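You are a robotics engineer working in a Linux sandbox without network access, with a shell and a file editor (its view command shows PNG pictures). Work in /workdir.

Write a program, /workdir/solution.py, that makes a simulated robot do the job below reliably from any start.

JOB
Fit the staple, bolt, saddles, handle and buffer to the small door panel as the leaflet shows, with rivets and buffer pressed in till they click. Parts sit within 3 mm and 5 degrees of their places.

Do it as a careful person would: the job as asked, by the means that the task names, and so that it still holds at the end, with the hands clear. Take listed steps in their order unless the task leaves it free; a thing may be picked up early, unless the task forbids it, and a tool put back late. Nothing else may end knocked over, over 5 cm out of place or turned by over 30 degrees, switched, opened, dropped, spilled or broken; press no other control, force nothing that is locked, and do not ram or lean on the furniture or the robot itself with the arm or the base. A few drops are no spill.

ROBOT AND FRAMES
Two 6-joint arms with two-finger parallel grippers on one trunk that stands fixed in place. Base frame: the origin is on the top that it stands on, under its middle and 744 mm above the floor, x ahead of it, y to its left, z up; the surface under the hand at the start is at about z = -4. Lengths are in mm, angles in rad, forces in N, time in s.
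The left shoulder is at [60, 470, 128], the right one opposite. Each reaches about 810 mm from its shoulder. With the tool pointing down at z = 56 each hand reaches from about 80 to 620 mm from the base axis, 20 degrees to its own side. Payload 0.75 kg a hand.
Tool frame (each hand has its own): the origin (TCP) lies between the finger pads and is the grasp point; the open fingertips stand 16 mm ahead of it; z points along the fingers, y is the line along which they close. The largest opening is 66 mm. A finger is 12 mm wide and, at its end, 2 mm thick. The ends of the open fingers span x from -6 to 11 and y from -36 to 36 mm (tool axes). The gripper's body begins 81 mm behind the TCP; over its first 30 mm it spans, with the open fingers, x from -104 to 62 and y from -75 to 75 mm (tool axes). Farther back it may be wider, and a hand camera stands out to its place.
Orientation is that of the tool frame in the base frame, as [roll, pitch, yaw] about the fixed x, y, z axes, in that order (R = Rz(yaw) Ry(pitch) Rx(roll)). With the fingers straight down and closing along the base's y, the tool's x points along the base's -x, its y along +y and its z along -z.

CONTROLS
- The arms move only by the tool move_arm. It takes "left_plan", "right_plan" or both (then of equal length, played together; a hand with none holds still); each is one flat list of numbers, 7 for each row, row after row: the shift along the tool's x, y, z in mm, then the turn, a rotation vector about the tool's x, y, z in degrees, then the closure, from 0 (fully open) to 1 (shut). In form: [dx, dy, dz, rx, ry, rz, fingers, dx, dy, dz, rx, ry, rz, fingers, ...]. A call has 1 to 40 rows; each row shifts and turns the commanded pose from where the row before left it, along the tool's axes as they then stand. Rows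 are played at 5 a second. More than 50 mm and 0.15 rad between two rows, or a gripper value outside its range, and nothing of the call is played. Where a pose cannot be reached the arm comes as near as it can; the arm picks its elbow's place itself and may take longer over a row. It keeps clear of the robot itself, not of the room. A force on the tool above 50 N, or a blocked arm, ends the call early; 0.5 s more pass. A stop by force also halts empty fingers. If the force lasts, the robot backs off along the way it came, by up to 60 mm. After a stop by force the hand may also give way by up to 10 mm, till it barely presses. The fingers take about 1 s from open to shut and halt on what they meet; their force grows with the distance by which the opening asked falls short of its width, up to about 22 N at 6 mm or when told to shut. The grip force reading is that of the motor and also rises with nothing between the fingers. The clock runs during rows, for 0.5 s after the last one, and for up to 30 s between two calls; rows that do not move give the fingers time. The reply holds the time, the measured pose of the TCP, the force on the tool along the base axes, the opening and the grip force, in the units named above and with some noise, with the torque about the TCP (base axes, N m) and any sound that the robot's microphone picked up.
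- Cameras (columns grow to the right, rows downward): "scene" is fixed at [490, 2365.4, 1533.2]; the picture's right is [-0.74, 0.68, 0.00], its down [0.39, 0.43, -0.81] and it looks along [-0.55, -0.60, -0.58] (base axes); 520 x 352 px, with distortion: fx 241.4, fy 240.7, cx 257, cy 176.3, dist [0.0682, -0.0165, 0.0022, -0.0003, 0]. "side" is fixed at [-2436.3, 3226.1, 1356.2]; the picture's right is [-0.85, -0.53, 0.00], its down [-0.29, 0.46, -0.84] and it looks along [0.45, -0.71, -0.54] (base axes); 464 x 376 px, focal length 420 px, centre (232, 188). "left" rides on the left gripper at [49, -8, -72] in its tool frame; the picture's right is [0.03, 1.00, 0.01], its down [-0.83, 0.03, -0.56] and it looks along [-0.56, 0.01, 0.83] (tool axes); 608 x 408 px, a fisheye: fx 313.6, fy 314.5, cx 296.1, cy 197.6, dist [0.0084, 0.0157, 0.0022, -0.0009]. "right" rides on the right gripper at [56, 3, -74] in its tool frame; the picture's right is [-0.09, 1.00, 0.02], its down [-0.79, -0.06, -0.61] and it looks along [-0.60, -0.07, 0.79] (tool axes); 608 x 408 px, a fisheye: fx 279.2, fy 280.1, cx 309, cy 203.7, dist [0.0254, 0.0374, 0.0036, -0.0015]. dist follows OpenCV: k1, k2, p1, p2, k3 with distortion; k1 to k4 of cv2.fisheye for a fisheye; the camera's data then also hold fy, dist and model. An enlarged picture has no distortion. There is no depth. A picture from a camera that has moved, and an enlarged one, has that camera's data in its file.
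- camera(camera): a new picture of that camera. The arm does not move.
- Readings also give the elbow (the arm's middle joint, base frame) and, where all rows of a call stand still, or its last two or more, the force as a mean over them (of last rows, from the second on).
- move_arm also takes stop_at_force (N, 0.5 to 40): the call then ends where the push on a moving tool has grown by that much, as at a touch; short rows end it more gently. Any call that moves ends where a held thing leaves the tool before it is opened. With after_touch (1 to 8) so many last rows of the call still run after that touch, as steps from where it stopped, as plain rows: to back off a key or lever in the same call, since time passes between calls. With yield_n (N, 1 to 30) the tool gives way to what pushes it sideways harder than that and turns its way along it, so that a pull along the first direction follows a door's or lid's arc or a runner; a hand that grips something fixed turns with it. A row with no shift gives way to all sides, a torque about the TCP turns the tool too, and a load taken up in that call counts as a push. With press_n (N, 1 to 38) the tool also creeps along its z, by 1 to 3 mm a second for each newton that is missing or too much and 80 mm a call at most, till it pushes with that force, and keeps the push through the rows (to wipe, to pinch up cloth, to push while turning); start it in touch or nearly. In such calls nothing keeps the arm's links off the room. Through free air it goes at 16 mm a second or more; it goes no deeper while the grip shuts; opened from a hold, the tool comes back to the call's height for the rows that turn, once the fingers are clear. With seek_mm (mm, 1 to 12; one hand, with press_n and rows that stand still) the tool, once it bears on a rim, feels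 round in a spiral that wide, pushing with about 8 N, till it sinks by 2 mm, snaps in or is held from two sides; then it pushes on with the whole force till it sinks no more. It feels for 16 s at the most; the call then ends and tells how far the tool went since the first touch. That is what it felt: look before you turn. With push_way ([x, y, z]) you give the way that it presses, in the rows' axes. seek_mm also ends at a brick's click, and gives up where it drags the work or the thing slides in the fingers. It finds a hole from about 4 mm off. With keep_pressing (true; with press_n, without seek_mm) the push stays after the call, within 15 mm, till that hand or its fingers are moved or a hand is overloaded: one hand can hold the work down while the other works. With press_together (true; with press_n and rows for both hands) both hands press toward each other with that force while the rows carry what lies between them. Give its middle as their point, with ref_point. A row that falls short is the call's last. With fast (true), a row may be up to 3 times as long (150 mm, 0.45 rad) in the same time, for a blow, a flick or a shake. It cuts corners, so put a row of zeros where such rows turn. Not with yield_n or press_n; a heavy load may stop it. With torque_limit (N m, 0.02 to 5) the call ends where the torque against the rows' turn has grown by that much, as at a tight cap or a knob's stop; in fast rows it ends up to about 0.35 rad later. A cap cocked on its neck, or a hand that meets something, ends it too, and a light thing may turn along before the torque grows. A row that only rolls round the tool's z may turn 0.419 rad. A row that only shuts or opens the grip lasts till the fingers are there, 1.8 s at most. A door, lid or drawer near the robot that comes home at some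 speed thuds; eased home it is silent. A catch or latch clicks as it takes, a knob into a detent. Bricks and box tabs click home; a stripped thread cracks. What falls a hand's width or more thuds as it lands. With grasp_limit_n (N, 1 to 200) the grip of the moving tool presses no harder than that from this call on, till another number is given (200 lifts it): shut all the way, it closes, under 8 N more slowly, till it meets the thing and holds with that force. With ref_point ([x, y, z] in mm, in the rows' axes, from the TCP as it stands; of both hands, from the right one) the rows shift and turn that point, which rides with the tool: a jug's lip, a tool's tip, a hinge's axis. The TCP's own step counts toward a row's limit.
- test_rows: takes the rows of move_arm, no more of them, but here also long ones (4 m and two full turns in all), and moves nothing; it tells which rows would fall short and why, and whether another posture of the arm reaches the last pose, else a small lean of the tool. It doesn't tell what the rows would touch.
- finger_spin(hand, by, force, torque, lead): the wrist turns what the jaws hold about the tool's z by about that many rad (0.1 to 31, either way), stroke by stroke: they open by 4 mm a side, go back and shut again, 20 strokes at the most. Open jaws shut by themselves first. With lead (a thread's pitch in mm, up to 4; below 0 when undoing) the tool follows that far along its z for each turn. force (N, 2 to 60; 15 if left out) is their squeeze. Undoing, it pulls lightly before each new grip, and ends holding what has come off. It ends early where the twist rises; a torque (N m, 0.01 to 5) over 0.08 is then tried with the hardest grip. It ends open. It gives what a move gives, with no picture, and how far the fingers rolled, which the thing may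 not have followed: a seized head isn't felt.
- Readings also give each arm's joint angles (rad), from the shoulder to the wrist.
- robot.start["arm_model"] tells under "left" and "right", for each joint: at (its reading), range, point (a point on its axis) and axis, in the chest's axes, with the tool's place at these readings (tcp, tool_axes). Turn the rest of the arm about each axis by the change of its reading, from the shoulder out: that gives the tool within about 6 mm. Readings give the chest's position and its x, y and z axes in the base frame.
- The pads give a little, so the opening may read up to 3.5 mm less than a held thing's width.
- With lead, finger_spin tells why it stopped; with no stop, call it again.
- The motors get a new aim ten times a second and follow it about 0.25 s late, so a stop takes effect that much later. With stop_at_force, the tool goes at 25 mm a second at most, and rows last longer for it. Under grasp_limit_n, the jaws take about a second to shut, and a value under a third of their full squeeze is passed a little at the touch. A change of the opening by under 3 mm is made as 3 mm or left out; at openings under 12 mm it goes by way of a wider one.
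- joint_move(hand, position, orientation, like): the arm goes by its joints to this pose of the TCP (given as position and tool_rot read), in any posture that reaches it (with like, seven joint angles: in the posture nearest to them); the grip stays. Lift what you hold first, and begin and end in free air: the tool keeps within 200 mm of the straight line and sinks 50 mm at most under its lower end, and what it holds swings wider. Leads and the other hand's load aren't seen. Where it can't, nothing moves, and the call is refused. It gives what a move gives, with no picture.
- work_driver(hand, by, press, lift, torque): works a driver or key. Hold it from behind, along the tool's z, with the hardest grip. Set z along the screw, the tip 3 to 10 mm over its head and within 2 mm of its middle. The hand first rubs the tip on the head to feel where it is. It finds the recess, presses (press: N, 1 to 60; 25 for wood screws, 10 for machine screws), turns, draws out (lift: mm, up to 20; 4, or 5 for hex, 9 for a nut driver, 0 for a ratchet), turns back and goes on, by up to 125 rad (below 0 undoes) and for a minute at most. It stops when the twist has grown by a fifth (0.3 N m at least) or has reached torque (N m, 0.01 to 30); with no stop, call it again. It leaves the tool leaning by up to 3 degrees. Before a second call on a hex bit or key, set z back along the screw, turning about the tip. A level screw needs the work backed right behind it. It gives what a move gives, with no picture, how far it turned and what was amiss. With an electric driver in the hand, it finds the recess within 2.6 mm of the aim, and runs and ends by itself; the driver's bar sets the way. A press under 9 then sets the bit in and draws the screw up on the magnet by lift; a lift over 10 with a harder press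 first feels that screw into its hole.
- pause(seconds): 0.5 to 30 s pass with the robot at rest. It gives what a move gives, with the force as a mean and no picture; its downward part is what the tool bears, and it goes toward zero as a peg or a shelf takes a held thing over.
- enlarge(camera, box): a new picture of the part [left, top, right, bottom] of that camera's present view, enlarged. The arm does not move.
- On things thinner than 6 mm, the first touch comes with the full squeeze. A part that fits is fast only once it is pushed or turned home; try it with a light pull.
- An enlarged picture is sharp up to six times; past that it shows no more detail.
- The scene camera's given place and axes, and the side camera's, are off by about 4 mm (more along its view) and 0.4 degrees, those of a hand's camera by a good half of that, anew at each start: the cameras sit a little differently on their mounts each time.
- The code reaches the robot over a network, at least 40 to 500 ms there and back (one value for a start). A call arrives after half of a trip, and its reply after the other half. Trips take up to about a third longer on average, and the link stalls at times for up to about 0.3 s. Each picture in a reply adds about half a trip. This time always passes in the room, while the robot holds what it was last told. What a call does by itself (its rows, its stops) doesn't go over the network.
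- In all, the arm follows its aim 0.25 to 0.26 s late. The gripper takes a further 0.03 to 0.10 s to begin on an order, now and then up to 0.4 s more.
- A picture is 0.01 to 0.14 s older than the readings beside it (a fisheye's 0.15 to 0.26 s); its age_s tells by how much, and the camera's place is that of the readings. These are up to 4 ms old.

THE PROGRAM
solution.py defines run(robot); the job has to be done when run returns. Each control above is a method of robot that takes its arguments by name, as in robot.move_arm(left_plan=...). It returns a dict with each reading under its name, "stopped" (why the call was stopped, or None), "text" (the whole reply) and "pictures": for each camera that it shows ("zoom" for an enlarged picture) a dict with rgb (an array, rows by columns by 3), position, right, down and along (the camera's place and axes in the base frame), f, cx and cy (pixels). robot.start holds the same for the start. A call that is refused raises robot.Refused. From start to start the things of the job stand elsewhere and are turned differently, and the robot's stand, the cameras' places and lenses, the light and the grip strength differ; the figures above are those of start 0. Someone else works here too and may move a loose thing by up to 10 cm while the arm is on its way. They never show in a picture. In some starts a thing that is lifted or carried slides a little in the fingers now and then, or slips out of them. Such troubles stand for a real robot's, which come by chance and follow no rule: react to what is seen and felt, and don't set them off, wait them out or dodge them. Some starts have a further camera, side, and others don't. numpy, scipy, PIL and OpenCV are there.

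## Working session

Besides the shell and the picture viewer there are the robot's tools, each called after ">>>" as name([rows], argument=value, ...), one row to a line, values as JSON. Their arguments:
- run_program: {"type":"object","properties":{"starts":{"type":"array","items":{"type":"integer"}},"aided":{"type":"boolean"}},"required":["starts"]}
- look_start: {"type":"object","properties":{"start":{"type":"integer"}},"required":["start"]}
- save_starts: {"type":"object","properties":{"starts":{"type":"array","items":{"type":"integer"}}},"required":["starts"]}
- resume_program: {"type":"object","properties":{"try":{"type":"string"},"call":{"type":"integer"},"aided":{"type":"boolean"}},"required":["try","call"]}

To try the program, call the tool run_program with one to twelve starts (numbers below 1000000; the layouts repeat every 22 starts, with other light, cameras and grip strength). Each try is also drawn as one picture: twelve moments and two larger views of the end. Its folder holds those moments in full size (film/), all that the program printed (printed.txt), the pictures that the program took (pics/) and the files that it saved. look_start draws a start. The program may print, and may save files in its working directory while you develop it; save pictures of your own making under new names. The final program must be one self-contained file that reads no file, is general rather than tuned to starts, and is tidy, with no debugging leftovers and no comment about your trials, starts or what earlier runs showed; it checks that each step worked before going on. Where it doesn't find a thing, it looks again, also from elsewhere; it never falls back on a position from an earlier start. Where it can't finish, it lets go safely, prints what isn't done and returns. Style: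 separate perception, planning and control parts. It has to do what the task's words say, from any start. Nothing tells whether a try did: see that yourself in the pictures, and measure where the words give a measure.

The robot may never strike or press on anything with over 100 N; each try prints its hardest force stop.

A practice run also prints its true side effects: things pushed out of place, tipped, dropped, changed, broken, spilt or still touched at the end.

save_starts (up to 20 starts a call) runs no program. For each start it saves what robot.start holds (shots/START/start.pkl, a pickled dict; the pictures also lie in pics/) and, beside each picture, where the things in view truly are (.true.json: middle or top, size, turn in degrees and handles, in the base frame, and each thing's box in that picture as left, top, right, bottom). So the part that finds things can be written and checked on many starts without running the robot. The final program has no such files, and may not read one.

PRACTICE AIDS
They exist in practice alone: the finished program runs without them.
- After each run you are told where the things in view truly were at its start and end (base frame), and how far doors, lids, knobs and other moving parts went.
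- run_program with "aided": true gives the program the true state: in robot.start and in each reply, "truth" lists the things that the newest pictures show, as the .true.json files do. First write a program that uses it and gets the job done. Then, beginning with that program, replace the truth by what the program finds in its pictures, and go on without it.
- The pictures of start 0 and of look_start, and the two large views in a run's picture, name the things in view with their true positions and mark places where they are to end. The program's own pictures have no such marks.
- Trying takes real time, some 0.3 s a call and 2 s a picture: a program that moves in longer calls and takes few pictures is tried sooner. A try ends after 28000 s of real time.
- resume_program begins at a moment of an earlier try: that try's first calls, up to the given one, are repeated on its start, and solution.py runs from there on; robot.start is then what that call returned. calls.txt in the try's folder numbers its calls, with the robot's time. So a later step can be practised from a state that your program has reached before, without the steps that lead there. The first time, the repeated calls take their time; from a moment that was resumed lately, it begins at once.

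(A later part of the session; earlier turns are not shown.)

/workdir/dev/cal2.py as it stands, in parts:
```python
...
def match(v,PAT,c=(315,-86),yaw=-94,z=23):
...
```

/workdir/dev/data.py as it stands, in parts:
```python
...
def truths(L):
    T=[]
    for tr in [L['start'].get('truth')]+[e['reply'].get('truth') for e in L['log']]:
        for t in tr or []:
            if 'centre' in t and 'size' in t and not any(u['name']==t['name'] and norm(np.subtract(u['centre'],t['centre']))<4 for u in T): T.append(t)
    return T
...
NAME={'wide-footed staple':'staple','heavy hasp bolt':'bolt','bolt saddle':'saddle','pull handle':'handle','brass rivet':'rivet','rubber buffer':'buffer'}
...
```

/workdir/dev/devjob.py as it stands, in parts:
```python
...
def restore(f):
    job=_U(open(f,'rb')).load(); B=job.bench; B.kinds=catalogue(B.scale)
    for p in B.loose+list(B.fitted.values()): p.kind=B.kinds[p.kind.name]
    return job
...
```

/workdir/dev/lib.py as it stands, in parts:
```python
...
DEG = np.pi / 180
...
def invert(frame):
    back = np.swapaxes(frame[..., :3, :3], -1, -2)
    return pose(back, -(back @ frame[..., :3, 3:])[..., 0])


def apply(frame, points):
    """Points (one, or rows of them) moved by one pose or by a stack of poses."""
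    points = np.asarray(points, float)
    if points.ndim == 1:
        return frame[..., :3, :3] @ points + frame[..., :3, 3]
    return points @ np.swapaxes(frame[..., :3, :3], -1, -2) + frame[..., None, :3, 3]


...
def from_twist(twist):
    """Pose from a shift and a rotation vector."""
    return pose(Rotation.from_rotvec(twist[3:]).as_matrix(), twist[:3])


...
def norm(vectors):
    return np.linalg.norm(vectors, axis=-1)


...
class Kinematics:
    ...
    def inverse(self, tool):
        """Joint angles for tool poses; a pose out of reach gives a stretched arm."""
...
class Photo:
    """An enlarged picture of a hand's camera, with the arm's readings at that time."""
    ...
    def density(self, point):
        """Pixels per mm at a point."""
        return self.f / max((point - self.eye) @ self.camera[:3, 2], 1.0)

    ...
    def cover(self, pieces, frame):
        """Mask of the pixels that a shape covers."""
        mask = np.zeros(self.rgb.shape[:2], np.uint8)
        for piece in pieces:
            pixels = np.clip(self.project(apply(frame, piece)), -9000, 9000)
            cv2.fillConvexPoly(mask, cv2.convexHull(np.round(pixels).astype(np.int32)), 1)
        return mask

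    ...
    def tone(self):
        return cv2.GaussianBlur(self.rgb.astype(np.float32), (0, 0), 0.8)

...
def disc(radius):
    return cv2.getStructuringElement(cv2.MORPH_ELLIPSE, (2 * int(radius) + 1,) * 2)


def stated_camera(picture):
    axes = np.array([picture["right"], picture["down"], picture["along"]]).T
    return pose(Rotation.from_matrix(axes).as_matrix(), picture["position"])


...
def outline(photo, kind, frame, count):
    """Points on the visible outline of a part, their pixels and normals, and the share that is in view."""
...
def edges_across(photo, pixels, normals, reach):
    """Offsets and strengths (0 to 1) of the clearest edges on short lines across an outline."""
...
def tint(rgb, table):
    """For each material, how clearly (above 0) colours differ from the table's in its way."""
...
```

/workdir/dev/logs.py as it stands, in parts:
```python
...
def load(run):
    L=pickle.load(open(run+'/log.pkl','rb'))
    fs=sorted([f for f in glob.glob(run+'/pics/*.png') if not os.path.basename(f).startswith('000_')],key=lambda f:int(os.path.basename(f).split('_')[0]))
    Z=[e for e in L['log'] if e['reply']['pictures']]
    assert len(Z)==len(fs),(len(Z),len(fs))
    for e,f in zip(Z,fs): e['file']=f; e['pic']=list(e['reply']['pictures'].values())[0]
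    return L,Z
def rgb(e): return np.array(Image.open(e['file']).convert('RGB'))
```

```bash
cd /workdir && cat src/60_control.py src/70_job.py dev/devjob.py dev/x_pick.py dev/devlog.py dev/data.py dev/t_plan.py dev/t_bench.py tools/build.py tools/mont.py
```

```text
# ======================================================================================
# Control
# ======================================================================================

class Arm:
    """Drives one soft arm. Its command leads each joint by the sag and the friction that hold it back."""
    FRICTION = np.array([2.5, 12, 7, 2.7, 4, 4.5]) * 1e-3   # rad
    GIVE = np.array([2, 1.9, 1.7, 9, 6, 9]) * 1e-3          # rad per N m
    SPAN = 66.0

    def __init__(self, robot, side, calibration):
        self.robot, self.side, self.calibration = robot, side, calibration
        self.kinematics = calibration.arms[side]
        self.lens = robot.start["pictures"][side]
        self.lag = np.array([-self.FRICTION, self.FRICTION])
        self.closure = 0.0
        self._note(robot.start)
        self.command = self.kinematics.forward(self.q)

    def _note(self, reply):
        self.reply = reply
        self.q = self.kinematics.inverse(stated_tool(reply, self.side))
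        self.width = reply[self.side + "_width"]

    @property
    def tool(self):
        return self.calibration.tool(self.side, self.q)

    @property
    def lead(self):
        """How far the command is ahead of each joint, apart from the sag."""
        return self.kinematics.inverse(self.command) - self._aim(self.q, 0)

    def _aim(self, q, lead):
        return q - self.GIVE * self.kinematics.gravity(q) + lead

    def _play(self, aims, step=35.0, rest=1, **options):
        """Takes the command through these joint angles, at so many mm a row."""
        joints = [self.kinematics.inverse(self.command)]
        for aim in aims:
            fine = self.kinematics.forward(np.linspace(joints[-1], aim, 21))
            moves = 20 * to_twist(invert(fine[:-1]) @ fine[1:])
            count = max(norm(moves[:, :3]).max() / step, norm(moves[:, 3:]).max() / 0.14,
                        abs(aim - joints[-1]).max() / 0.2)
            joints += list(np.linspace(joints[-1], aim, int(count) + 2)[1:])
        rows = []
        for frame in self.kinematics.forward(np.array(joints))[1:]:
            twist = to_twist(invert(self.command) @ frame)
            shift, spin = np.round(twist[:3], 1), np.round(twist[3:] / DEG, 2)
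            self.command = self.command @ from_twist(np.append(shift, spin * DEG))
            rows.append([*shift, *spin, self.closure])
        rows += [[0.0] * 6 + [self.closure]] * rest
        for first in range(0, len(rows), 40):
            plan = {self.side + "_plan": np.ravel(rows[first:first + 40]).tolist()}
            self._note(self.robot.move_arm(**plan, **options))
            if self.reply["stopped"]:
                self.command = self.kinematics.forward(self.q)
                raise Setback(f"the {self.side} arm {self.reply['stopped']}")

    def reset(self, q):
        """Goes to a posture in free air from any posture, which also renews the command."""
        self.command = self.kinematics.forward(q)
        self._note(self.robot.joint_move(
            hand=self.side, position=self.command[:3, 3].tolist(), like=np.insert(q, 2, 0).tolist(),
            orientation=Rotation.from_matrix(self.command[:3, :3]).as_euler("xyz").tolist()))

    def follow(self, path, step=35.0, rest=2, free=True):
        """Goes through joint waypoints. In free air it learns how far each joint lags."""
        lead, aims, last, moved = self.lead, [], self.q, np.zeros(6)
        for q in path:
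            moved = np.where(abs(q - last) > 3e-4, np.sign(q - last), moved)
            last = np.where(abs(q - last) > 3e-4, q, last)
            lead = np.where(moved, self.lag[(moved > 0).astype(int), range(6)], lead)
            aims.append(self._aim(q, lead))
        self._play(aims, step, rest)
        if free:
            surprise = np.clip(self.lead - lead, -0.012, 0.012)
            self.lag[(moved > 0).astype(int), range(6)] += 0.6 * surprise * abs(moved)

    def glide(self, tool, step=6.0, rest=2, free=True):
        """Goes straight to a tool pose, at so many mm a row."""
        here = self.tool
        twist = to_twist(invert(here) @ tool)
        shares = np.linspace(0, 1, int(norm(twist[:3]) / step) + 2)[1:]
        path = self.calibration.joints(self.side, np.array([here @ from_twist(share * twist) for share in shares]))
        if abs(np.diff(np.vstack([self.q, path]), axis=0)).max() > 1 or self.kinematics.slack(path[-1]) < -0.07:
            raise Setback(f"the {self.side} arm is at the end of its reach")
        self.follow(path, rest=rest, free=free)

    def settle(self, tool, point=FINGERTIP, tolerance=0.45):
        """Goes to a tool pose and corrects till a point on the tool is in place, above all sideways."""
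        for _ in range(6):
            miss = (apply(self.tool, point) - apply(tool, point)) * [1, 1, 0.4]
            if norm(miss) < tolerance and norm(to_twist(invert(tool) @ self.tool)[3:]) < 0.012:
                break
            self.glide(tool)

    def rise(self, height):
        self.glide(shifted(self.tool, height * UP), 8.0, rest=0, free=False)

    def spread(self, width):
        self.closure = float(np.clip(round(1 - width / self.SPAN, 3), 0, 1))
        self._play([], rest=2)

    def photo(self, target=None, radius=1000.0):
        """An enlarged picture of a ball round a point, or the widest one of what lies ahead."""
        camera = self.tool @ self.calibration.mount(self.side)
        x, y, z = apply(invert(camera), apply(self.tool, [-45, 0, 230]) if target is None else target)
        lens, off = self.lens, np.arctan2(np.hypot(x, y), z)
        bent = off * (1 + sum(k * off ** (2 * n + 2) for n, k in enumerate(lens["dist"])))
        centre = np.array([lens["cx"], lens["cy"]]) + lens["f"] * bent * unit([x, y])
        size = np.array(lens["rgb"].shape[1::-1])
        half = np.clip(lens["f"] * np.arctan(radius / norm([x, y, z])), 40, 165)
        centre = np.clip(centre, half, size - half)
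        box = [int(edge) for edge in (*(centre - half), *(centre + half))]
        picture = self.robot.enlarge(camera=self.side, box=box)["pictures"]["zoom"]
        self.q = self.kinematics.inverse(stated_camera(picture) @ invert(self.calibration.mounts[self.side]))
        return Photo(picture, self.side, self.q, self.width, self.calibration)
# ======================================================================================
# The job
# ======================================================================================

class Job:
    # Distance, yaw, pitch and roll of the right hand's calibration views; the left hand's are mirrored.
    CALIBRATION_VIEWS = ((260, -40, -5, -15), (230, 10, 20, 15), (300, 50, 35, 0), (200, 100, 40, 0),
                         (220, 90, -15, 0), (260, 130, 10, -25), (240, 175, -10, 10))

    def __init__(self, robot):
        self.calibration = Calibration(robot.start)
        self.arms = {side: Arm(robot, side, self.calibration) for side in SIDES}
        self.bench = None
        self.busy = None

    def planner(self, without=None):
        return Planner(self.calibration, self.bench, without)

    def travel(self, side, q, load=None, opening=None):
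        """Takes one arm to a posture, after parking the other."""
        if self.busy not in (None, side):
            self.park()
        arm, self.busy = self.arms[side], side
        path = self.planner().route(side, arm.q, q, max(arm.width, opening or 0), load)
        if opening is not None:
            arm.closure = round(1 - opening / arm.SPAN, 3)
        arm.follow(path, rest=4)
        return arm

    def park(self):
        if self.busy:
            self.travel(self.busy, self.planner().parked(self.busy), opening=Arm.SPAN)
            self.busy = None

    def calibrate(self):
        for side, arm in self.arms.items():
            arm.reset(self.planner().parked(side))
        for side in SIDES[::-1]:
            self.find_panel(side)
            sign = self.arms[side].kinematics.sign
            for distance, yaw, pitch, roll in self.CALIBRATION_VIEWS:
                middle = apply(self.calibration.panel, PANEL_MIDDLE)
                q = self.planner().viewpoint(side, middle, distance, sign * yaw, pitch, sign * roll)
                if q is not None:
                    self.calibration.learn(self.travel(side, q).photo(middle, 150))
        self.bench = Bench(self.calibration)

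    def find_panel(self, side):
        for yaw, y in itertools.product((0, 60, -60), (0, -110, 110)):
            known = self.calibration.placing is not None
            target = apply(self.calibration.panel, PANEL_MIDDLE) + [0, y / 3, 0] if known else np.array([290, y, 25])
            q = self.planner().viewpoint(side, target, 330, yaw, -10, 0)
            if q is not None and self.calibration.learn(self.travel(side, q).photo()):
                return
        raise Setback("the panel was not found")

    def study(self, arm, photo, lookout):
        """Takes a close look at everything in an overview that may be a missing part."""
        bench = self.bench
        for suspect in bench.suspects(photo):
            kinds = [kind for kind in bench.missing() if kind.colour == suspect.kind.colour
                     and abs(kind.radius - suspect.kind.radius) < 20]
            if not kinds or any(norm(part.middle - suspect.middle) < 7 for part in bench.loose):
                continue
            if suspect.shown < 0.75:
                lookout.attend(suspect.middle, 25, 10 * suspect.support)
                continue
            close = arm.photo(suspect.middle, suspect.kind.radius + 20)
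            seen = bench.identify(close, kinds, bench.ground(suspect.middle), 0.05)
            if seen and seen.support > 0.55 and seen.shown > 0.7:
                bench.loose.append(seen)

    def survey(self):
        bench = self.bench
        bench.find_leaflet()
        lookout = Lookout(self.planner())
        lookout.interest[bench.on_panel(lookout.cells)] *= 0.1
        for _ in range(30):
            side = self.busy or SIDES[0]
            arm = self.travel(*lookout.next_view(side, self.arms[side].q), opening=Arm.SPAN)
            photo = arm.photo()
            lookout.note(photo)
            bench.overviews.append(photo)
            bench.find_leaflet()
            bench.find_furniture(photo)
            self.study(arm, photo, lookout)
            if not bench.missing() and all(bench.furniture.values()):
                break

    def pick(self, part, move):
        """Takes a part up after a last look at it. Gives its pose in the tool's frame."""
        bench, kind, grip = self.bench, part.kind, move.grip
        over = self.calibration.joints(move.side, shifted(part.pose @ grip.tool, HOVER * UP))
        arm = self.travel(move.side, over, opening=grip.opening)
        seen = bench.identify(arm.photo(part.middle, kind.radius + 20), [kind], bench.ground(part.middle), 0.05)
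        if not seen or seen.support < 0.5:
            raise Setback(f"the {kind.name} is no longer where it was")
        part.pose = kind.aligned(seen.pose, part.pose)
        tool = part.pose @ grip.tool
        arm.settle(shifted(tool, 18 * UP))
        arm.glide(shifted(tool, -2 * UP * kind.is_pin), 3.0, free=False)
        held = invert(arm.tool) @ part.pose
        arm.spread(0)
        bench.loose.remove(part)
        arm.rise(HOVER)
        return held

    def gauge(self, arm, kind, held):
        tool = arm.tool
        photo = arm.photo(apply(tool @ held, kind.middle), kind.radius + 40)
        seen = refine([photo], kind, photo.tool @ held, (2, 1, 2, 0.05, 0.15, 0.05), 1.5,
                      pivot=apply(photo.tool, FINGERTIP - 4 * UP), axes=photo.tool[:3, :3])
        return invert(photo.tool) @ seen.pose
"""development only: appended to the program; records, checkpoints, overlays"""
import sys,time,pickle,os; sys.path.insert(0,'/workdir/dev')
from devlog import *
from PIL import Image
def say(*a):
    with open('notes.txt','a') as f: print('[%d]'%len(REC.log),*a,file=f)
def tw(T): return (to_twist(T)/[1,1,1,DEG,DEG,DEG]).round(2)
def strip(job):
    for p in job.bench.overviews:
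        for k in ('tone','hidden','grain'): p.__dict__.pop(k,None)
        p._streaks={}
class _P(pickle.Pickler):
    def persistent_id(s,o):
        if isinstance(o,Rec): return 'robot'
        if isinstance(o,Seat): return 'seat%d'%SEATS.index(o)
        if isinstance(o,type) and globals().get(o.__name__) is o: return 'cls'+o.__name__
class _U(pickle.Unpickler):
    def persistent_load(s,k): return REC if k=='robot' else SEATS[int(k[4:])] if k[:4]=='seat' else globals()[k[3:]]
def checkpoint(job,tag=''):
    strip(job); _P(open('job%d.pkl'%len(REC.log),'wb')).dump(job); say('checkpoint',tag)
def restore(f):
    job=_U(open(f,'rb')).load(); B=job.bench; B.kinds=catalogue(B.scale)
    for p in B.loose+list(B.fitted.values()): p.kind=B.kinds[p.kind.name]
    return job
def shot(p,things,tag):
    im=p.rgb.copy()
    for t in things:
        if t is None: continue
        for u in outline(p,t.kind,t.pose,160)[1]: cv2.circle(im,tuple(np.round(u*16).astype(int)),12,(0,255,0),-1,cv2.LINE_AA,4)
    if p.camera[2,1]>0: im=im[::-1,::-1]
    Image.fromarray(im).save('v%04d_%s.jpg'%(len(REC.log),tag),quality=90)
def begin(robot):
    global REC
    REC=Rec(robot); return REC
REC=None
def run(robot):
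    robot=begin(robot)
    try:
        job=Job(robot); job.calibrate(); say('cal',time.time()-robot.t0,robot.spent)
        old=Bench.identify
        def identify(s,p,kinds,spot,stray):
            r=old(s,p,kinds,spot,stray)
            if stray<.3: say('identify',spot,r and (r.kind.name,round(r.support,2),round(r.shown,2),tw(r.pose))); shot(p,[r],'id')
            return r
        Bench.identify=identify
        job.survey(); say('survey',time.time()-robot.t0,robot.spent,len(job.bench.overviews)); checkpoint(job)
    finally: robot.save()
"""development only: records all calls, pictures' data and truth"""
import pickle,time,numpy as np
np.set_printoptions(precision=2,suppress=True,linewidth=170)
class Rec:
    def __init__(s,robot):
        s._r=robot; s.start=robot.start; s.Refused=robot.Refused; s.log=[]; s.t0=time.time(); s.last=robot.start; s.extra={}; s.truth=robot.start.get('truth'); s.spent=0
    def __getattr__(s,name):
        def f(**k):
            t=time.time(); r=getattr(s._r,name)(**k); s.spent+=time.time()-t
            if 'left_position' in r: s.last=r
            e={a:b for a,b in r.items() if a!='pictures'}
            e['pictures']={c:{a:b for a,b in p.items() if a!='rgb'} for c,p in r.get('pictures',{}).items()}
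            s.truth=r.get('truth')
            s.log.append(dict(n=len(s.log)+1,name=name,args=k,reply=e,wall=time.time()-s.t0,last={a:b for a,b in s.last.items() if a not in('pictures','truth','arm_model')}))
            return r
        return f
    def save(s):
        pickle.dump(dict(log=s.log,start=s.start,extra=s.extra),open('log.pkl','wb'))
import sys; sys.path.insert(0,'/workdir/dev')
from logs import *
from lib import *
np.set_printoptions(precision=2,suppress=True,linewidth=170)
def survey_run(s): return '/workdir/runs/008_start%d'%s if s else '/workdir/runs/007_start0'
def photos(run):
    L,Z=load(run)
    cal=Calibration(L['start']); cal.errors=L['extra']['errors']; cal.placing=L['extra']['placing']
    P=[]
    for e in Z:
        side=e['args']['camera']; pic=dict(e['pic'],rgb=rgb(e))
        q=cal.arms[side].inverse(stated_camera(pic)@invert(cal.mounts[side]))
        p=Photo(pic,side,q,e['last'][side+'_width'],cal); p.tag=e.get('tag'); p.e=e; P.append(p)
    return L,cal,P
def truths(L):
    T=[]
    for tr in [L['start'].get('truth')]+[e['reply'].get('truth') for e in L['log']]:
        for t in tr or []:
            if 'centre' in t and 'size' in t and not any(u['name']==t['name'] and norm(np.subtract(u['centre'],t['centre']))<4 for u in T): T.append(t)
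    return T
def photos5():
    L,Z=load('/workdir/runs/005_start0'); L7,cal,_=photos(survey_run(0))
    P=[]
    for e in Z:
        side=e['args']['camera']; pic=dict(e['pic'],rgb=rgb(e))
        q=cal.arms[side].inverse(stated_camera(pic)@invert(cal.mounts[side]))
        p=Photo(pic,side,q,e['last'][side+'_width'],cal); p.tag=e.get('tag'); p.e=e; P.append(p)
    return L7,cal,P
def rectify(p,frame,a,b,ra,rb,off,res,step=10,gain=1):
    """plane spanned by frame axes a (right), b (down) at offset off"""
    A,B=np.meshgrid(np.arange(*ra,1/res),np.arange(*rb,1/res))
    pts=np.zeros(A.shape+(3,))+off; pts[...,a]=A; pts[...,b]=B
    px=p.project(apply(frame,pts.reshape(-1,3))).reshape(A.shape+(2,)).astype(np.float32)
    im=cv2.remap(np.clip(p.rgb*float(gain),0,255).astype(np.uint8),px[...,0],px[...,1],cv2.INTER_LINEAR); g=im.copy()
    for v in range(int(np.ceil(ra[0]/step))*step,int(ra[1]),step):
        u=int(round((v-ra[0])*res)); cv2.line(g,(u,0),(u,9999),(0,255,255)); cv2.putText(im,str(v),(u+1,10),0,.35,(255,255,0))
    for v in range(int(np.ceil(rb[0]/step))*step,int(rb[1]),step):
        u=int(round((v-rb[0])*res)); cv2.line(g,(0,u),(9999,u),(0,255,255)); cv2.putText(im,str(v),(1,u-1),0,.35,(255,255,0))
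    return cv2.addWeighted(im,.8,g,.2,0)
def tile(ims,cols,path):
    h=max(i.shape[0] for i in ims); w=max(i.shape[1] for i in ims); rows=(len(ims)+cols-1)//cols
    out=np.zeros((rows*h,min(cols,len(ims))*w,3),np.uint8)
    for k,i in enumerate(ims): out[k//cols*h:k//cols*h+i.shape[0],k%cols*w:k%cols*w+i.shape[1]]=i
    Image.fromarray(out).save(path)
NAME={'wide-footed staple':'staple','heavy hasp bolt':'bolt','bolt saddle':'saddle','pull handle':'handle','brass rivet':'rivet','rubber buffer':'buffer'}
def overlay(p,things,im=None,col=(0,255,0),n=160):
    im=p.rgb.copy() if im is None else im
    for t in things:
        if t is None: continue
        for u in outline(p,t.kind,t.pose,n)[1]: cv2.circle(im,tuple(np.round(u*16).astype(int)),10,col,-1,cv2.LINE_AA,4)
    return im
import sys,time; sys.path.insert(0,'/workdir/dev')
from data import *
def offline_bench(k):
    L,cal,P=photos(survey_run(k)); T=[t for t in truths(L) if t['name'] in NAME]; P=[p for p in P if p.tag!='leaflet']
    cal.sightings=[(p,0,0) for p in P if p.tag!='survey']; B=Bench(cal); B.overviews=P; f='/workdir/dev/bench%d.pkl'%k
    B.find_leaflet()
    if not os.path.exists(f):
        for p in P: B.find_furniture(p)
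        best={}
        for p in P:
            if p.tag=='survey' or k==9:
                for s in B.suspects(p):
                    for i,t in enumerate(T):
                        if NAME[t['name']]==s.kind.name and norm(s.middle-t['centre'])<18 and s.support*s.shown>best.get(i,(0,))[0]: best[i]=(s.support*s.shown,s.kind.name,s.pose)
        pickle.dump(([f and f.pose for f in B.furniture.values()],list(best.values())),open(f,'wb'))
    F,best=pickle.load(open(f,'rb'))
    for kind,T in zip(B.furniture,F): B.furniture[kind]=None if T is None else Sighting(kind,T,1,1)
    B.loose=[Sighting(B.kinds[n],T,1,1) for _,n,T in best]
    return cal,B
if __name__=='__main__':
  for k in map(int,sys.argv[1:]):
    cal,B=offline_bench(k); print(k,[x.name for x in B.missing()],[f is not None for f in B.furniture.values()],end=' '); t0=time.time()
    for seat in SEATS:
        parts=[p for p in B.loose if p.kind.name==seat.name]
        if not parts: continue
        part=parts[0]; o=seat.name[:3]+':'
        for it in range(3):
            pl=Planner(cal,B,part)
            try: m=pl.next_move(part,shifted(B.seat_pose(seat),UP*3*part.kind.is_pin))
            except Setback as e: o+='FAIL%s'%part.middle[:2].astype(int); break
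            tl=lambda T:np.arccos(-(T@m.grip.tool)[2,2])/DEG
            o+='%s%.0f(%d,%d)'%(m.side[0],pl.cost,tl(part.pose),tl(m.target))
            try: o+='.'*(len(pl.route(m.side,*cal.joints(m.side,shifted(np.array([part.pose,m.target])@m.grip.tool,40*UP)),m.grip.width,apply(invert(m.grip.tool),part.kind.probes)))>3)
            except Setback: o+='NOROUTE'
            part.pose=m.target
            if m.final: break
            o+='>'
        print(o,end=' '); B.loose.remove(part); B.fitted[seat]=Sighting(part.kind,B.seat_pose(seat),1,1)
    print('%.0fs'%(time.time()-t0))
import sys,time; sys.path.insert(0,'/workdir/dev')
from data import *
for k in map(int,sys.argv[1:]):
    L,cal,P=photos(survey_run(k)); T=[t for t in truths(L) if t['name'] in NAME]; P=[p for p in P if p.tag!='leaflet']
    cal.sightings=[(p,0,0) for p in P if p.tag!='survey']; B=Bench(cal); B.overviews=P; t0=time.time()
    B.find_leaflet(); t1=time.time()
    for p in P: B.find_furniture(p)
    t2=time.time(); lf=[t for t in truths(L) if t['name']=='door leaflet'][0]
    print(k,'leaf',apply(invert(B.leaflet[0]),lf['centre'])[:2]-[0,lf['size'][1]/2],B.leaflet[1]-lf['size'][0],'%.1f'%(to_twist(B.leaflet[0])[5]/DEG-lf['yaw']),[f and ('%.2f %.2f'%(f.support,f.shown),(to_twist(invert(B.panel)@f.pose)/[B.scale,B.scale,1,1,1,DEG])[[0,1,5]].round(1).tolist()) for f in B.furniture.values()])
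    res=[[] for t in T]; false=[]
    for p in P:
        if p.tag!='survey': continue
        for s in B.suspects(p):
            if s.shown<.6: continue
            hit=[i for i,t in enumerate(T) if NAME[t['name']]==s.kind.name and norm(s.middle-t['centre'])<20]
            if hit: res[hit[0]].append(int(100*s.support))
            else: false.append((int(100*s.support),s.kind.name[:3],*s.middle[:2].astype(int).tolist()))
    print('   %.1f %.1f %.0fs'%(t1-t0,t2-t1,time.time()-t2),' '.join('%s%s'%(NAME[t['name']][:3],str(r).replace(' ','')) for t,r in zip(T,res))); print('   false',len(false),sorted(false)[::-1][:5])
#!/usr/bin/env python3
"""build.py [extra.py]: joins src/*.py into dev/lib.py and solution.py (with the extra file appended)"""
import glob,sys
code='\n\n'.join(open(f).read().strip('\n')+'\n' for f in sorted(glob.glob('/workdir/src/*.py')))
open('/workdir/dev/lib.py','w').write(code)
if len(sys.argv)>1 and sys.argv[1]=='lib': sys.exit()
open('/workdir/solution.py','w').write(code+''.join('\n\n'+open(f).read() for f in sys.argv[1:]))
#!/usr/bin/env python3
"""montage: mont.py out cols [-r] [-s scale] files..."""
import sys
from PIL import Image, ImageDraw
a=sys.argv[1:]
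out=a.pop(0); cols=int(a.pop(0)); rot=False; sc=1
while a[0].startswith('-'):
    o=a.pop(0)
    if o=='-r': rot=True
    if o=='-s': sc=float(a.pop(0))
ims=[]
for f in a:
    im=Image.open(f).convert('RGB')
    if rot: im=im.rotate(180)
    if sc!=1: im=im.resize((int(im.width*sc),int(im.height*sc)),Image.LANCZOS)
    ImageDraw.Draw(im).text((3,3),'/'.join(f.replace('/pics','').split('/')[-2:]),fill=(255,255,0))
    ims.append(im)
w=max(i.width for i in ims); h=max(i.height for i in ims)
W=Image.new('RGB',(w*min(cols,len(ims)),h*((len(ims)+cols-1)//cols)))
for k,im in enumerate(ims): W.paste(im,((k%cols)*w,(k//cols)*h))
W.save(out)
```

```bash
cd /workdir && ls runs/013_start2 | head -80 && cat runs/013_start2/notes.txt | cut -c1-150 | head -60 && ls runs runs/008_start2 runs/008_start2/pics | head -80
```

```text
calls.txt
film
film.png
job156.pkl
log.pkl
notes.txt
pics
printed.txt
solution.py
v0038_id.jpg
v0039_id.jpg
v0040_id.jpg
v0041_id.jpg
v0042_id.jpg
v0043_id.jpg
v0044_id.jpg
v0045_id.jpg
v0046_id.jpg
v0049_id.jpg
v0050_id.jpg
v0054_id.jpg
v0055_id.jpg
v0056_id.jpg
v0057_id.jpg
v0058_id.jpg
v0059_id.jpg
v0060_id.jpg
v0063_id.jpg
v0067_id.jpg
v0068_id.jpg
v0069_id.jpg
v0070_id.jpg
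v0071_id.jpg
v0072_id.jpg
v0075_id.jpg
v0076_id.jpg
v0077_id.jpg
v0081_id.jpg
v0082_id.jpg
v0083_id.jpg
v0084_id.jpg
v0087_id.jpg
v0088_id.jpg
v0091_id.jpg
v0092_id.jpg
v0093_id.jpg
v0094_id.jpg
v0097_id.jpg
v0098_id.jpg
v0099_id.jpg
v0100_id.jpg
v0101_id.jpg
v0102_id.jpg
v0106_id.jpg
v0107_id.jpg
v0110_id.jpg
v0111_id.jpg
v0112_id.jpg
v0115_id.jpg
v0116_id.jpg
v0119_id.jpg
v0120_id.jpg
v0123_id.jpg
v0124_id.jpg
v0125_id.jpg
v0133_id.jpg
v0134_id.jpg
v0135_id.jpg
v0136_id.jpg
v0141_id.jpg
v0142_id.jpg
v0147_id.jpg
v0148_id.jpg
v0149_id.jpg
v0150_id.jpg
v0151_id.jpg
v0155_id.jpg
v0156_id.jpg
[35] cal 48.579084396362305 42.259183406829834
[38] identify [ 262.52 -213.5    -8.55] ('staple', np.float64(0.84), np.float64(1.0), array([ 262.9 , -213.35,   -8.05,   -0.01,   -0.13,  174.14]))
[39] identify [  79.19 -146.48   -8.55] ('saddle', np.float64(0.79), np.float64(1.0), array([  79.3 , -146.03,   -8.36,    0.33,    0.29,  130.52]))
[40] identify [ 137.73 -286.24   -8.55] ('rivet', np.float64(0.62), np.float64(1.0), array([ 142.02, -290.43,   -3.52,   32.19,   74.03,  -39.19]))
[41] identify [ 361.12 -258.92   -8.55] ('rivet', np.float64(0.52), np.float64(1.0), array([ 355.35, -257.6 ,   -3.41, -108.2 ,   10.45,  132.63]))
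[42] identify [ 457.93 -153.63   -8.55] ('rivet', np.float64(0.65), np.float64(1.0), array([ 452.25, -149.96,   -3.3 ,  -96.54,   28.16,  117.83]))
[43] identify [ 141.86 -362.71   -8.55] ('saddle', np.float64(0.49), np.float64(1.0), array([ 142.1 , -362.64,   -8.48,    0.32,   -0.34,  169.01]))
[44] identify [ 409.45 -211.5    -8.55] ('rivet', np.float64(0.58), np.float64(1.0), array([ 408.82, -217.04,   -3.23,   62.81,   59.35,  -76.04]))
[45] identify [ 294.67 -255.     -8.55] ('rivet', np.float64(0.29), np.float64(1.0), array([ 294.25, -248.79,   -3.5 ,  -60.47,   61.  ,   73.84]))
[46] identify [ 426.75 -301.38   -8.55] ('buffer', np.float64(0.45), np.float64(1.0), array([ 426.12, -299.39,   -0.28,   53.68,   78.27,  -53.78]))
[49] identify [447.26  18.41  -8.55] ('rivet', np.float64(0.64), np.float64(1.0), array([450.07,  13.37,  -3.4 ,  36.64,  72.89, -44.1 ]))
[50] identify [392.77 107.44  -8.55] None
[54] identify [536.56 298.7   -8.55] ('rivet', np.float64(0.31), np.float64(1.0), array([535.8 , 293.05,  -3.43,  32.67,  73.25, -40.16]))
[55] identify [335.02 274.23  -8.55] None
[56] identify [399.68 344.69  -8.55] None
[57] identify [412.85 236.64  -8.55] ('rivet', np.float64(0.27), np.float64(1.0), array([414.15, 231.94,  -3.39,  66.48,  56.91, -81.36]))
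[58] identify [315.64 230.31  -8.55] None
[59] identify [311.23 137.48  -8.55] None
[60] identify [318.81 341.47  -8.55] None
[63] identify [123.18 227.13  -8.55] ('handle', np.float64(0.82), np.float64(1.0), array([123.05, 227.21,  -8.64,   0.31,  -0.2 , 178.61]))
[67] identify [ 363.54 -258.05   -8.55] ('rivet', np.float64(0.6), np.float64(1.0), array([ 354.91, -257.75,   -3.26, -108.53,   10.55,  132.68]))
[68] identify [ 201.01 -416.85   -8.55] ('rivet', np.float64(0.45), np.float64(1.0), array([ 206.73, -416.81,   -3.37,    2.78,   78.52,   -3.33]))
[69] identify [ 141.43 -362.66   -8.55] ('saddle', np.float64(0.58), np.float64(1.0), array([ 141.69, -362.79,   -8.35,    1.04,   -0.52,  169.16]))
[70] identify [ 528.65 -278.8    -8.55] ('rivet', np.float64(0.63), np.float64(1.0), array([ 528.97, -284.69,   -3.42,   65.96,   57.53,  -80.44]))
[71] identify [ 426.53 -300.95   -8.55] ('buffer', np.float64(0.51), np.float64(1.0), array([ 425.9 , -299.39,   -0.21,   53.36,   78.07,  -53.76]))
[72] identify [ 497.88 -199.7    -8.55] None
[75] identify [ 536.59 -319.19   -8.55] ('rivet', np.float64(0.6), np.float64(1.0), array([ 531.81, -322.33,   -3.29,   96.98,   27.17, -118.87]))
[76] identify [ 426.92 -301.76   -8.55] ('buffer', np.float64(0.48), np.float64(1.0), array([ 426.35, -300.07,   -0.23,   53.81,   77.96,  -53.64]))
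[77] identify [ 300.42 -379.93   -8.55] None
[81] identify [511.68 386.06  -8.55] ('bolt', np.float64(0.83), np.float64(1.0), array([486.37, 361.32,  -1.75,   0.69,  -0.01, 126.22]))
[82] identify [408.42 234.83  -8.55] ('rivet', np.float64(0.29), np.float64(1.0), array([416.36, 231.93,  -3.46,  57.32,  63.23, -69.68]))
[83] identify [335.19 276.93  -8.55] None
[84] identify [416.21 237.74  -8.55] ('rivet', np.float64(0.27), np.float64(1.0), array([410.21, 246.93,  -3.36, -61.52,  60.15,  75.24]))
[87] identify [400.18 346.03  -8.55] ('rivet', np.float64(0.32), np.float64(1.0), array([ 395.57,  343.54,   -3.48,  103.42,   17.44, -127.62]))
[88] identify [310.87 330.97  -8.55] None
[91] identify [316.97 229.98  -8.55] None
[92] identify [390.38 129.94  -8.55] None
[93] identify [406.94 232.98  -8.55] ('rivet', np.float64(0.33), np.float64(1.0), array([411.39, 230.29,  -3.58,  58.8 ,  61.8 , -72.3 ]))
[94] identify [418.44 236.05  -8.55] ('rivet', np.float64(0.26), np.float64(1.0), array([416.58, 231.9 ,  -3.59,  57.84,  64.09, -69.31]))
[97] identify [409.37 237.34  -8.55] ('rivet', np.float64(0.32), np.float64(1.0), array([411.29, 231.78,  -3.51,  54.56,  64.62, -66.57]))
[98] identify [319.58 342.26  -8.55] None
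[99] identify [411.75 336.76  -8.55] ('rivet', np.float64(0.27), np.float64(1.0), array([410.37, 343.59,  -3.33, -61.  ,  60.3 ,  74.8 ]))
[100] identify [335.76 286.06  -8.55] None
[101] identify [309.19 233.91  -8.55] None
[102] identify [508.5  344.78  -8.55] None
[106] identify [ 426.16 -301.22   -8.55] ('buffer', np.float64(0.48), np.float64(1.0), array([ 426.45, -299.34,   -0.31,   53.63,   78.17,  -53.5 ]))
[107] identify [ 255.23 -249.55   -8.55] None
[110] identify [ 200.93 -416.65   -8.55] ('rivet', np.float64(0.41), np.float64(1.0), array([ 206.36, -416.82,   -3.5 ,    1.18,   78.28,   -1.96]))
[111] identify [ 256.53 -390.54   -8.55] None
[112] identify [ 303.43 -377.27   -8.55] None
[115] identify [ 300.03 -379.82   -8.55] None
[116] identify [ 426.07 -301.78   -8.55] ('buffer', np.float64(0.53), np.float64(1.0), array([ 425.28, -300.18,   -0.17,   53.33,   77.83,  -53.99]))
[119] identify [391.86 122.1   -8.55] None
[120] identify [ 294.09 -257.24   -8.55] None
[123] identify [410.64 230.04  -8.55] ('rivet', np.float64(0.38), np.float64(1.0), array([ 406.46,  232.4 ,   -3.43,   99.23,   23.2 , -122.78]))
[124] identify [-73.72 556.05  -8.55] None
[125] identify [386.06 227.71  -8.55] None
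[133] identify [411.17 241.17  -8.55] ('rivet', np.float64(0.34), np.float64(1.0), array([416.34, 232.26,  -3.48,  57.69,  63.01, -69.99]))
[134] identify [335.32 276.53  -8.55] None
[135] identify [403.45 332.81  -8.55] ('rivet', np.float64(0.25), np.float64(1.0), array([408.55, 336.34,  -3.45, -68.75,  55.22,  84.32]))
runs:
002_start0
003_start0
004_start0
004_start1
005_start0
006_start0
007_start0
008_start1
008_start10
008_start11
008_start2
008_start3
008_start4
008_start5
008_start6
008_start7
008_start8
008_start9
009_start1
010_start1
012_start10
012_start11
012_start5
013_start2

runs/008_start2:
calls.txt
film
film.png
log.pkl
pics
printed.txt
solution.py

runs/008_start2/pics:
000_left.json
000_left.png
000_right.json
000_right.png
000_scene.json
000_scene.png
000_side.json
000_side.png
005_zoom.json
005_zoom.png
007_zoom.json
007_zoom.png
010_zoom.json
010_zoom.png
012_zoom.json
012_zoom.png
015_zoom.json
015_zoom.png
017_zoom.json
017_zoom.png
020_zoom.json
020_zoom.png
022_zoom.json
022_zoom.png
025_zoom.json
025_zoom.png
028_zoom.json
028_zoom.png
030_zoom.json
030_zoom.png
033_zoom.json
033_zoom.png
035_zoom.json
035_zoom.png
038_zoom.json
038_zoom.png
042_zoom.json
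042_zoom.png
045_zoom.json
045_zoom.png
047_zoom.json
047_zoom.png
050_zoom.json
050_zoom.png
```

View /workdir/start0/pics/000_left.png

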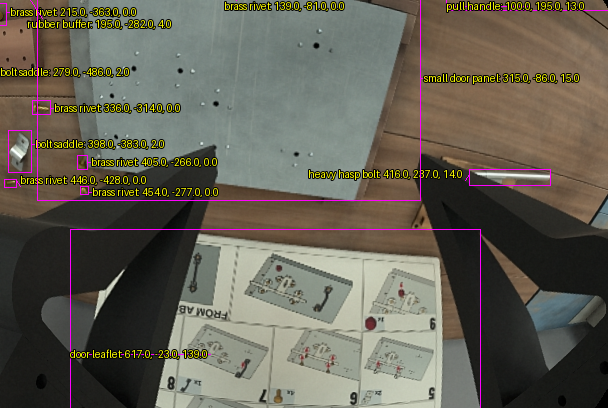

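View /workdir/start0/pics/000_right.png

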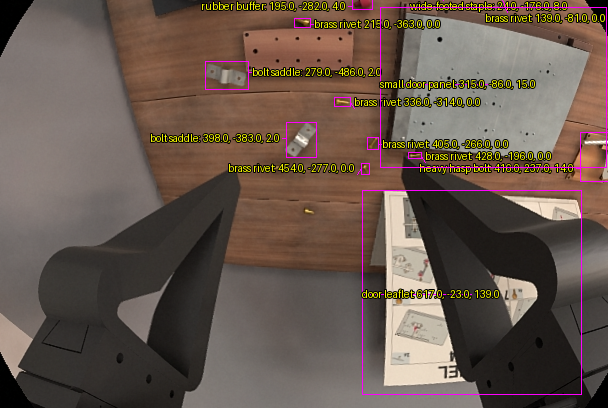

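```bash
cd /workdir && cat dev/logs.py && python3 -c "
from PIL import Image
print(Image.open('runs/013_start2/v0040_id.jpg').size)" && python3 tools/mont.py /tmp/m.png 4 -s 0.6 runs/013_start2/v00{40,41,46,68,43,45,57}_id.jpg runs/013_start2/v0123_id.jpg; cat runs/013_start2/pics/040_zoom.json
```

```text
import pickle,glob,re,os,numpy as np
from PIL import Image
def load(run):
    L=pickle.load(open(run+'/log.pkl','rb'))
    fs=sorted([f for f in glob.glob(run+'/pics/*.png') if not os.path.basename(f).startswith('000_')],key=lambda f:int(os.path.basename(f).split('_')[0]))
    Z=[e for e in L['log'] if e['reply']['pictures']]
    assert len(Z)==len(fs),(len(Z),len(fs))
    for e,f in zip(Z,fs): e['file']=f; e['pic']=list(e['reply']['pictures'].values())[0]
    return L,Z
def rgb(e): return np.array(Image.open(e['file']).convert('RGB'))
(608, 608)
{"position": [287.6, -60.0, 240.2], "right": [-0.9875, 0.1509, 0.0451], "down": [0.1563, 0.904, 0.3978], "along": [0.0192, 0.3999, -0.9164], "f": 383.1, "cx": 350.2, "cy": 366.6, "age_s": 0.227}
```

View /tmp/m.png

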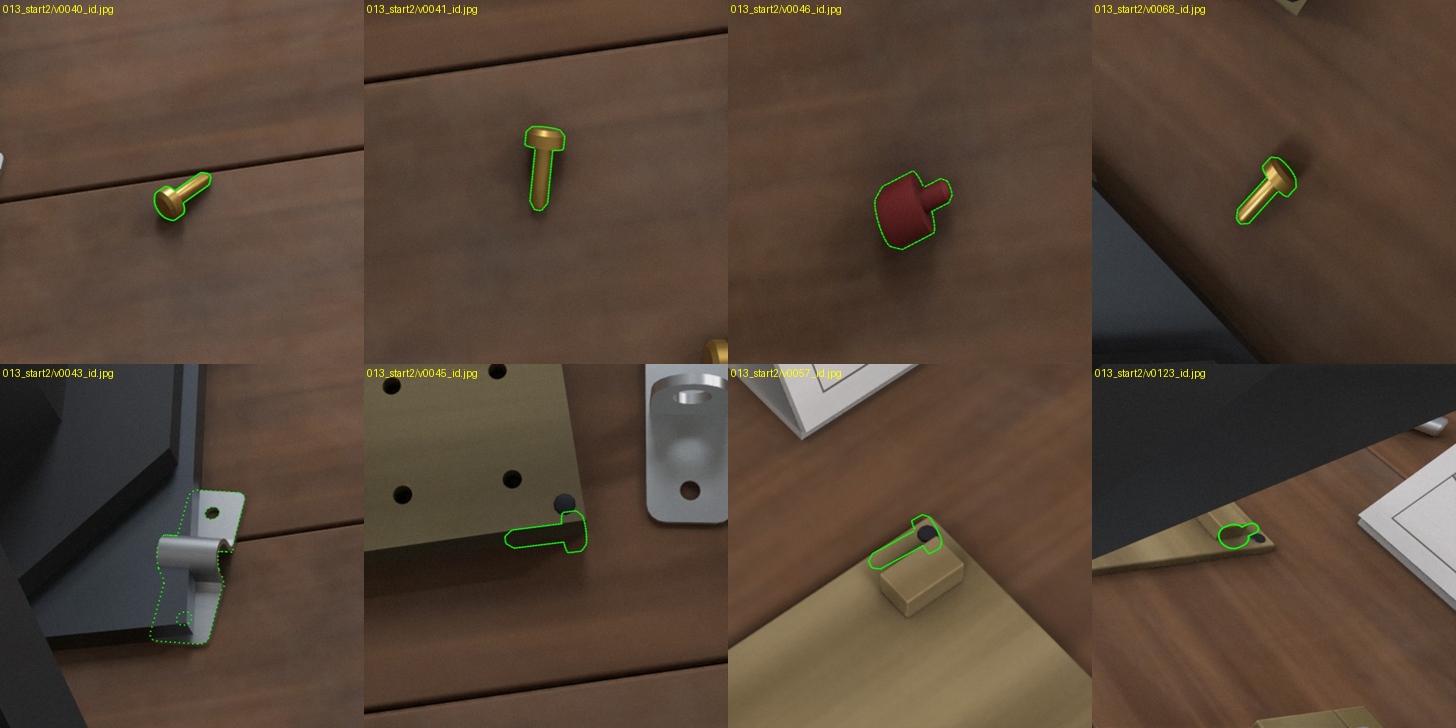

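```bash
cd /workdir && cat > dev/off.py <<'E'
"""offline access to a run that has a checkpoint"""
import sys,glob; sys.path.insert(0,'/workdir/dev')
import lib
exec(open('/workdir/dev/devjob.py').read(),lib.__dict__)
from data import *
from lib import restore,tw
def runpath(r): return r if r[0]=='/' else glob.glob('/workdir/runs/'+r)[0]
def pics(run,ck=None):
    run=runpath(run); L,Z=load(run)
    job=restore(ck or sorted(glob.glob(run+'/job*.pkl'),key=lambda f:int(re.findall(r'job(\d+)',f)[0]))[-1]); cal=job.calibration; P={}
    class D(dict):
        def __missing__(s,n):
            e=[e for e in Z if e['n']==n][0]
            side=e['args']['camera']; pic=dict(e['pic'],rgb=rgb(e))
            q=cal.arms[side].inverse(stated_camera(pic)@invert(cal.mounts[side]))
            p=Photo(pic,side,q,e['last'][side+'_width'],cal); p.e=e; return p
    return L,job,D()
E
cat > dev/t_sup.py <<'E'
from off import *
L,job,P=pics('013_start2'); B=job.bench; T=[t for t in truths(L) if t['name'] in NAME]
array=np.array
for line in open('/workdir/runs/013_start2/notes.txt'):
    m=re.match(r'\[(\d+)\] identify \[.*?\] (\(.*)',line)
    if not m: continue
    p=P[int(m[1])]; name,sup,sh,t=eval(m[2]); kind=B.kinds[name]; F=from_twist(t*[1,1,1,DEG,DEG,DEG])
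    true=any(NAME[u['name']]==name and norm(apply(F,kind.middle)-u['centre'])<18 for u in T)
    pts,px,nr,_=outline(p,kind,F,160); d=p.density(F[:3,3]); o=[]
    for w in (0.9,1.5,2.2):
        off,st=edges_across(p,px,nr,int(3*w)+2); o.append((st*np.exp(-.5*(off/w)**2)).max(1).mean())
    body=p.cover(kind.pieces,F); ringm=(cv2.dilate(body,disc(3*d))>0)&(cv2.dilate(body,disc(1*d))==0)&(p.hidden==0)
    ti=tint(p.tone,B.wood[p.side])[kind.colour]
    print(int(true),name[:3],m[1],'d%.1f g%.2f'%(d,p.grain),np.round(o,2),'%.2f %.2f'%((ti[(body>0)&(p.hidden==0)]>0).mean(),(ti[ringm]>0).mean()),'%.2f'%np.median((off[np.arange(len(off)),(st*np.exp(-.5*(off/w)**2)).argmax(1)])))
E
python3 tools/build.py lib && cd dev && OMP_NUM_THREADS=1 python3 t_sup.py | sort
```

```text
0 riv 123 d3.7 g1.14 [0.38 0.48 0.52] 0.87 0.89 0.10
0 riv 133 d6.8 g0.77 [0.35 0.38 0.39] 0.70 0.82 0.10
0 riv 135 d6.7 g0.77 [0.25 0.33 0.37] 0.57 0.43 0.03
0 riv 136 d6.7 g0.76 [0.25 0.33 0.36] 0.51 0.45 0.25
0 riv 141 d7.0 g0.74 [0.34 0.4  0.43] 0.60 0.35 0.19
0 riv 147 d7.2 g0.76 [0.46 0.51 0.54] 0.45 0.86 0.09
0 riv 148 d5.0 g0.75 [0.3  0.38 0.43] 0.71 0.51 -0.27
0 riv 150 d6.4 g0.75 [0.37 0.41 0.43] 0.72 0.83 0.04
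0 riv 45 d6.5 g1.13 [0.29 0.34 0.36] 0.52 0.51 -0.02
0 riv 54 d5.0 g0.75 [0.31 0.4  0.44] 0.50 0.71 -0.09
0 riv 57 d6.0 g0.76 [0.27 0.35 0.41] 0.75 0.98 0.24
0 riv 82 d7.3 g0.74 [0.29 0.35 0.36] 0.62 0.72 0.03
0 riv 84 d7.3 g0.74 [0.27 0.31 0.33] 0.57 0.69 0.22
0 riv 87 d5.1 g0.74 [0.32 0.41 0.46] 0.48 0.66 -0.02
0 riv 93 d6.1 g0.75 [0.33 0.43 0.49] 0.51 0.72 -0.44
0 riv 94 d6.1 g0.74 [0.27 0.31 0.32] 0.63 0.82 0.16
0 riv 97 d5.7 g0.75 [0.32 0.4  0.44] 0.55 0.85 -0.02
0 riv 99 d6.7 g0.75 [0.28 0.33 0.37] 0.69 0.40 0.22
1 bol 81 d2.1 g0.78 [0.83 0.85 0.82] 0.89 0.00 0.08
1 buf 106 d3.2 g1.13 [0.48 0.5  0.5 ] 0.96 0.00 -0.12
1 buf 116 d6.4 g1.11 [0.53 0.55 0.56] 0.96 0.00 0.02
1 buf 156 d5.5 g1.12 [0.56 0.58 0.58] 0.97 0.00 0.01
1 buf 46 d5.7 g1.11 [0.45 0.46 0.46] 0.98 0.00 -0.02
1 buf 71 d5.4 g1.13 [0.51 0.53 0.54] 0.97 0.00 -0.03
1 buf 76 d6.0 g1.12 [0.48 0.5  0.51] 0.97 0.00 -0.06
1 han 63 d3.1 g0.79 [0.82 0.83 0.84] 0.94 0.00 -0.13
1 riv 110 d5.9 g1.11 [0.42 0.51 0.54] 0.98 0.18 -0.36
1 riv 155 d5.3 g1.15 [0.57 0.6  0.62] 1.00 0.13 0.05
1 riv 40 d5.2 g1.11 [0.63 0.66 0.69] 1.00 0.15 0.00
1 riv 41 d6.3 g1.11 [0.55 0.58 0.59] 1.00 0.01 0.19
1 riv 42 d5.1 g1.11 [0.65 0.66 0.65] 1.00 0.30 0.15
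1 riv 44 d5.6 g1.12 [0.58 0.63 0.64] 1.00 0.61 0.29
1 riv 49 d4.9 g1.14 [0.64 0.69 0.71] 1.00 1.00 0.30
1 riv 67 d6.0 g1.12 [0.6  0.63 0.63] 1.00 0.04 0.27
1 riv 68 d5.6 g1.12 [0.45 0.42 0.41] 1.00 0.26 0.11
1 riv 70 d4.3 g1.12 [0.63 0.65 0.62] 1.00 0.45 0.16
1 riv 75 d5.2 g1.14 [0.6  0.64 0.66] 1.00 0.76 0.29
1 sad 39 d4.2 g1.13 [0.79 0.83 0.84] 0.81 0.00 0.16
1 sad 43 d4.8 g1.14 [0.49 0.53 0.55] 0.60 0.10 -0.01
1 sad 69 d4.9 g1.15 [0.57 0.6  0.61] 0.54 0.00 0.08
1 sta 38 d5.3 g1.17 [0.84 0.87 0.88] 0.94 0.00 0.18
```

```bash
cd /workdir/dev && python3 - <<'E'
s=open('t_sup.py').read()
s=s.replace("    print(int(true)","    loc=tint(p.tone[(body>0)&(p.hidden==0)],np.median(p.tone[ringm],0))[kind.colour]; o=[o[0],(loc>0).mean(),np.median(loc),np.percentile(loc,20),np.median(ti[(body>0)&(p.hidden==0)])]\n    print(int(true)")
open('t_sup.py','w').write(s)
E
OMP_NUM_THREADS=1 python3 t_sup.py | sort | grep riv
```

```text
0 riv 123 d3.7 g1.14 [ 0.38  0.31 -0.03 -0.05  0.05] 0.87 0.89 0.10
0 riv 133 d6.8 g0.77 [ 0.35  0.73  0.24 -0.14  0.08] 0.70 0.82 0.10
0 riv 135 d6.7 g0.77 [0.25 0.96 0.33 0.32 0.03] 0.57 0.43 0.03
0 riv 136 d6.7 g0.76 [0.25 0.96 0.33 0.31 0.  ] 0.51 0.45 0.25
0 riv 141 d7.0 g0.74 [ 0.34  0.63  0.06 -0.13  0.02] 0.60 0.35 0.19
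0 riv 147 d7.2 g0.76 [ 0.46  0.16 -0.07 -0.09 -0.  ] 0.45 0.86 0.09
0 riv 148 d5.0 g0.75 [ 0.3   0.48 -0.   -0.03  0.06] 0.71 0.51 -0.27
0 riv 150 d6.4 g0.75 [ 0.37  0.68  0.14 -0.14  0.08] 0.72 0.83 0.04
0 riv 45 d6.5 g1.13 [ 0.29  0.5   0.   -0.04  0.  ] 0.52 0.51 -0.02
0 riv 54 d5.0 g0.75 [ 0.31  0.74  0.15 -0.07 -0.  ] 0.50 0.71 -0.09
0 riv 57 d6.0 g0.76 [ 0.27  0.5  -0.   -0.08  0.08] 0.75 0.98 0.24
0 riv 82 d7.3 g0.74 [ 0.29  0.72  0.27 -0.16  0.06] 0.62 0.72 0.03
0 riv 84 d7.3 g0.74 [ 0.27  0.12 -0.02 -0.04  0.  ] 0.57 0.69 0.22
0 riv 87 d5.1 g0.74 [ 0.32  0.54  0.01 -0.05 -0.01] 0.48 0.66 -0.02
0 riv 93 d6.1 g0.75 [ 0.33  0.03 -0.04 -0.09  0.  ] 0.51 0.72 -0.44
0 riv 94 d6.1 g0.74 [ 0.27  0.73  0.19 -0.12  0.06] 0.63 0.82 0.16
0 riv 97 d5.7 g0.75 [ 0.32  0.   -0.05 -0.09  0.  ] 0.55 0.85 -0.02
0 riv 99 d6.7 g0.75 [ 0.28  0.6   0.09 -0.06  0.07] 0.69 0.40 0.22
1 riv 110 d5.9 g1.11 [0.42 0.98 0.3  0.22 0.3 ] 0.98 0.18 -0.36
1 riv 155 d5.3 g1.15 [0.57 1.   0.27 0.14 0.28] 1.00 0.13 0.05
1 riv 40 d5.2 g1.11 [0.63 1.   0.23 0.15 0.26] 1.00 0.15 0.00
1 riv 41 d6.3 g1.11 [0.55 1.   0.27 0.23 0.3 ] 1.00 0.01 0.19
1 riv 42 d5.1 g1.11 [0.65 1.   0.31 0.25 0.29] 1.00 0.30 0.15
1 riv 44 d5.6 g1.12 [0.58 1.   0.31 0.24 0.29] 1.00 0.61 0.29
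1 riv 49 d4.9 g1.14 [0.64 1.   0.36 0.29 0.3 ] 1.00 1.00 0.30
1 riv 67 d6.0 g1.12 [0.6  1.   0.27 0.21 0.27] 1.00 0.04 0.27
1 riv 68 d5.6 g1.12 [0.45 1.   0.3  0.23 0.3 ] 1.00 0.26 0.11
1 riv 70 d4.3 g1.12 [0.63 1.   0.3  0.2  0.28] 1.00 0.45 0.16
1 riv 75 d5.2 g1.14 [0.6  1.   0.32 0.25 0.28] 1.00 0.76 0.29
```

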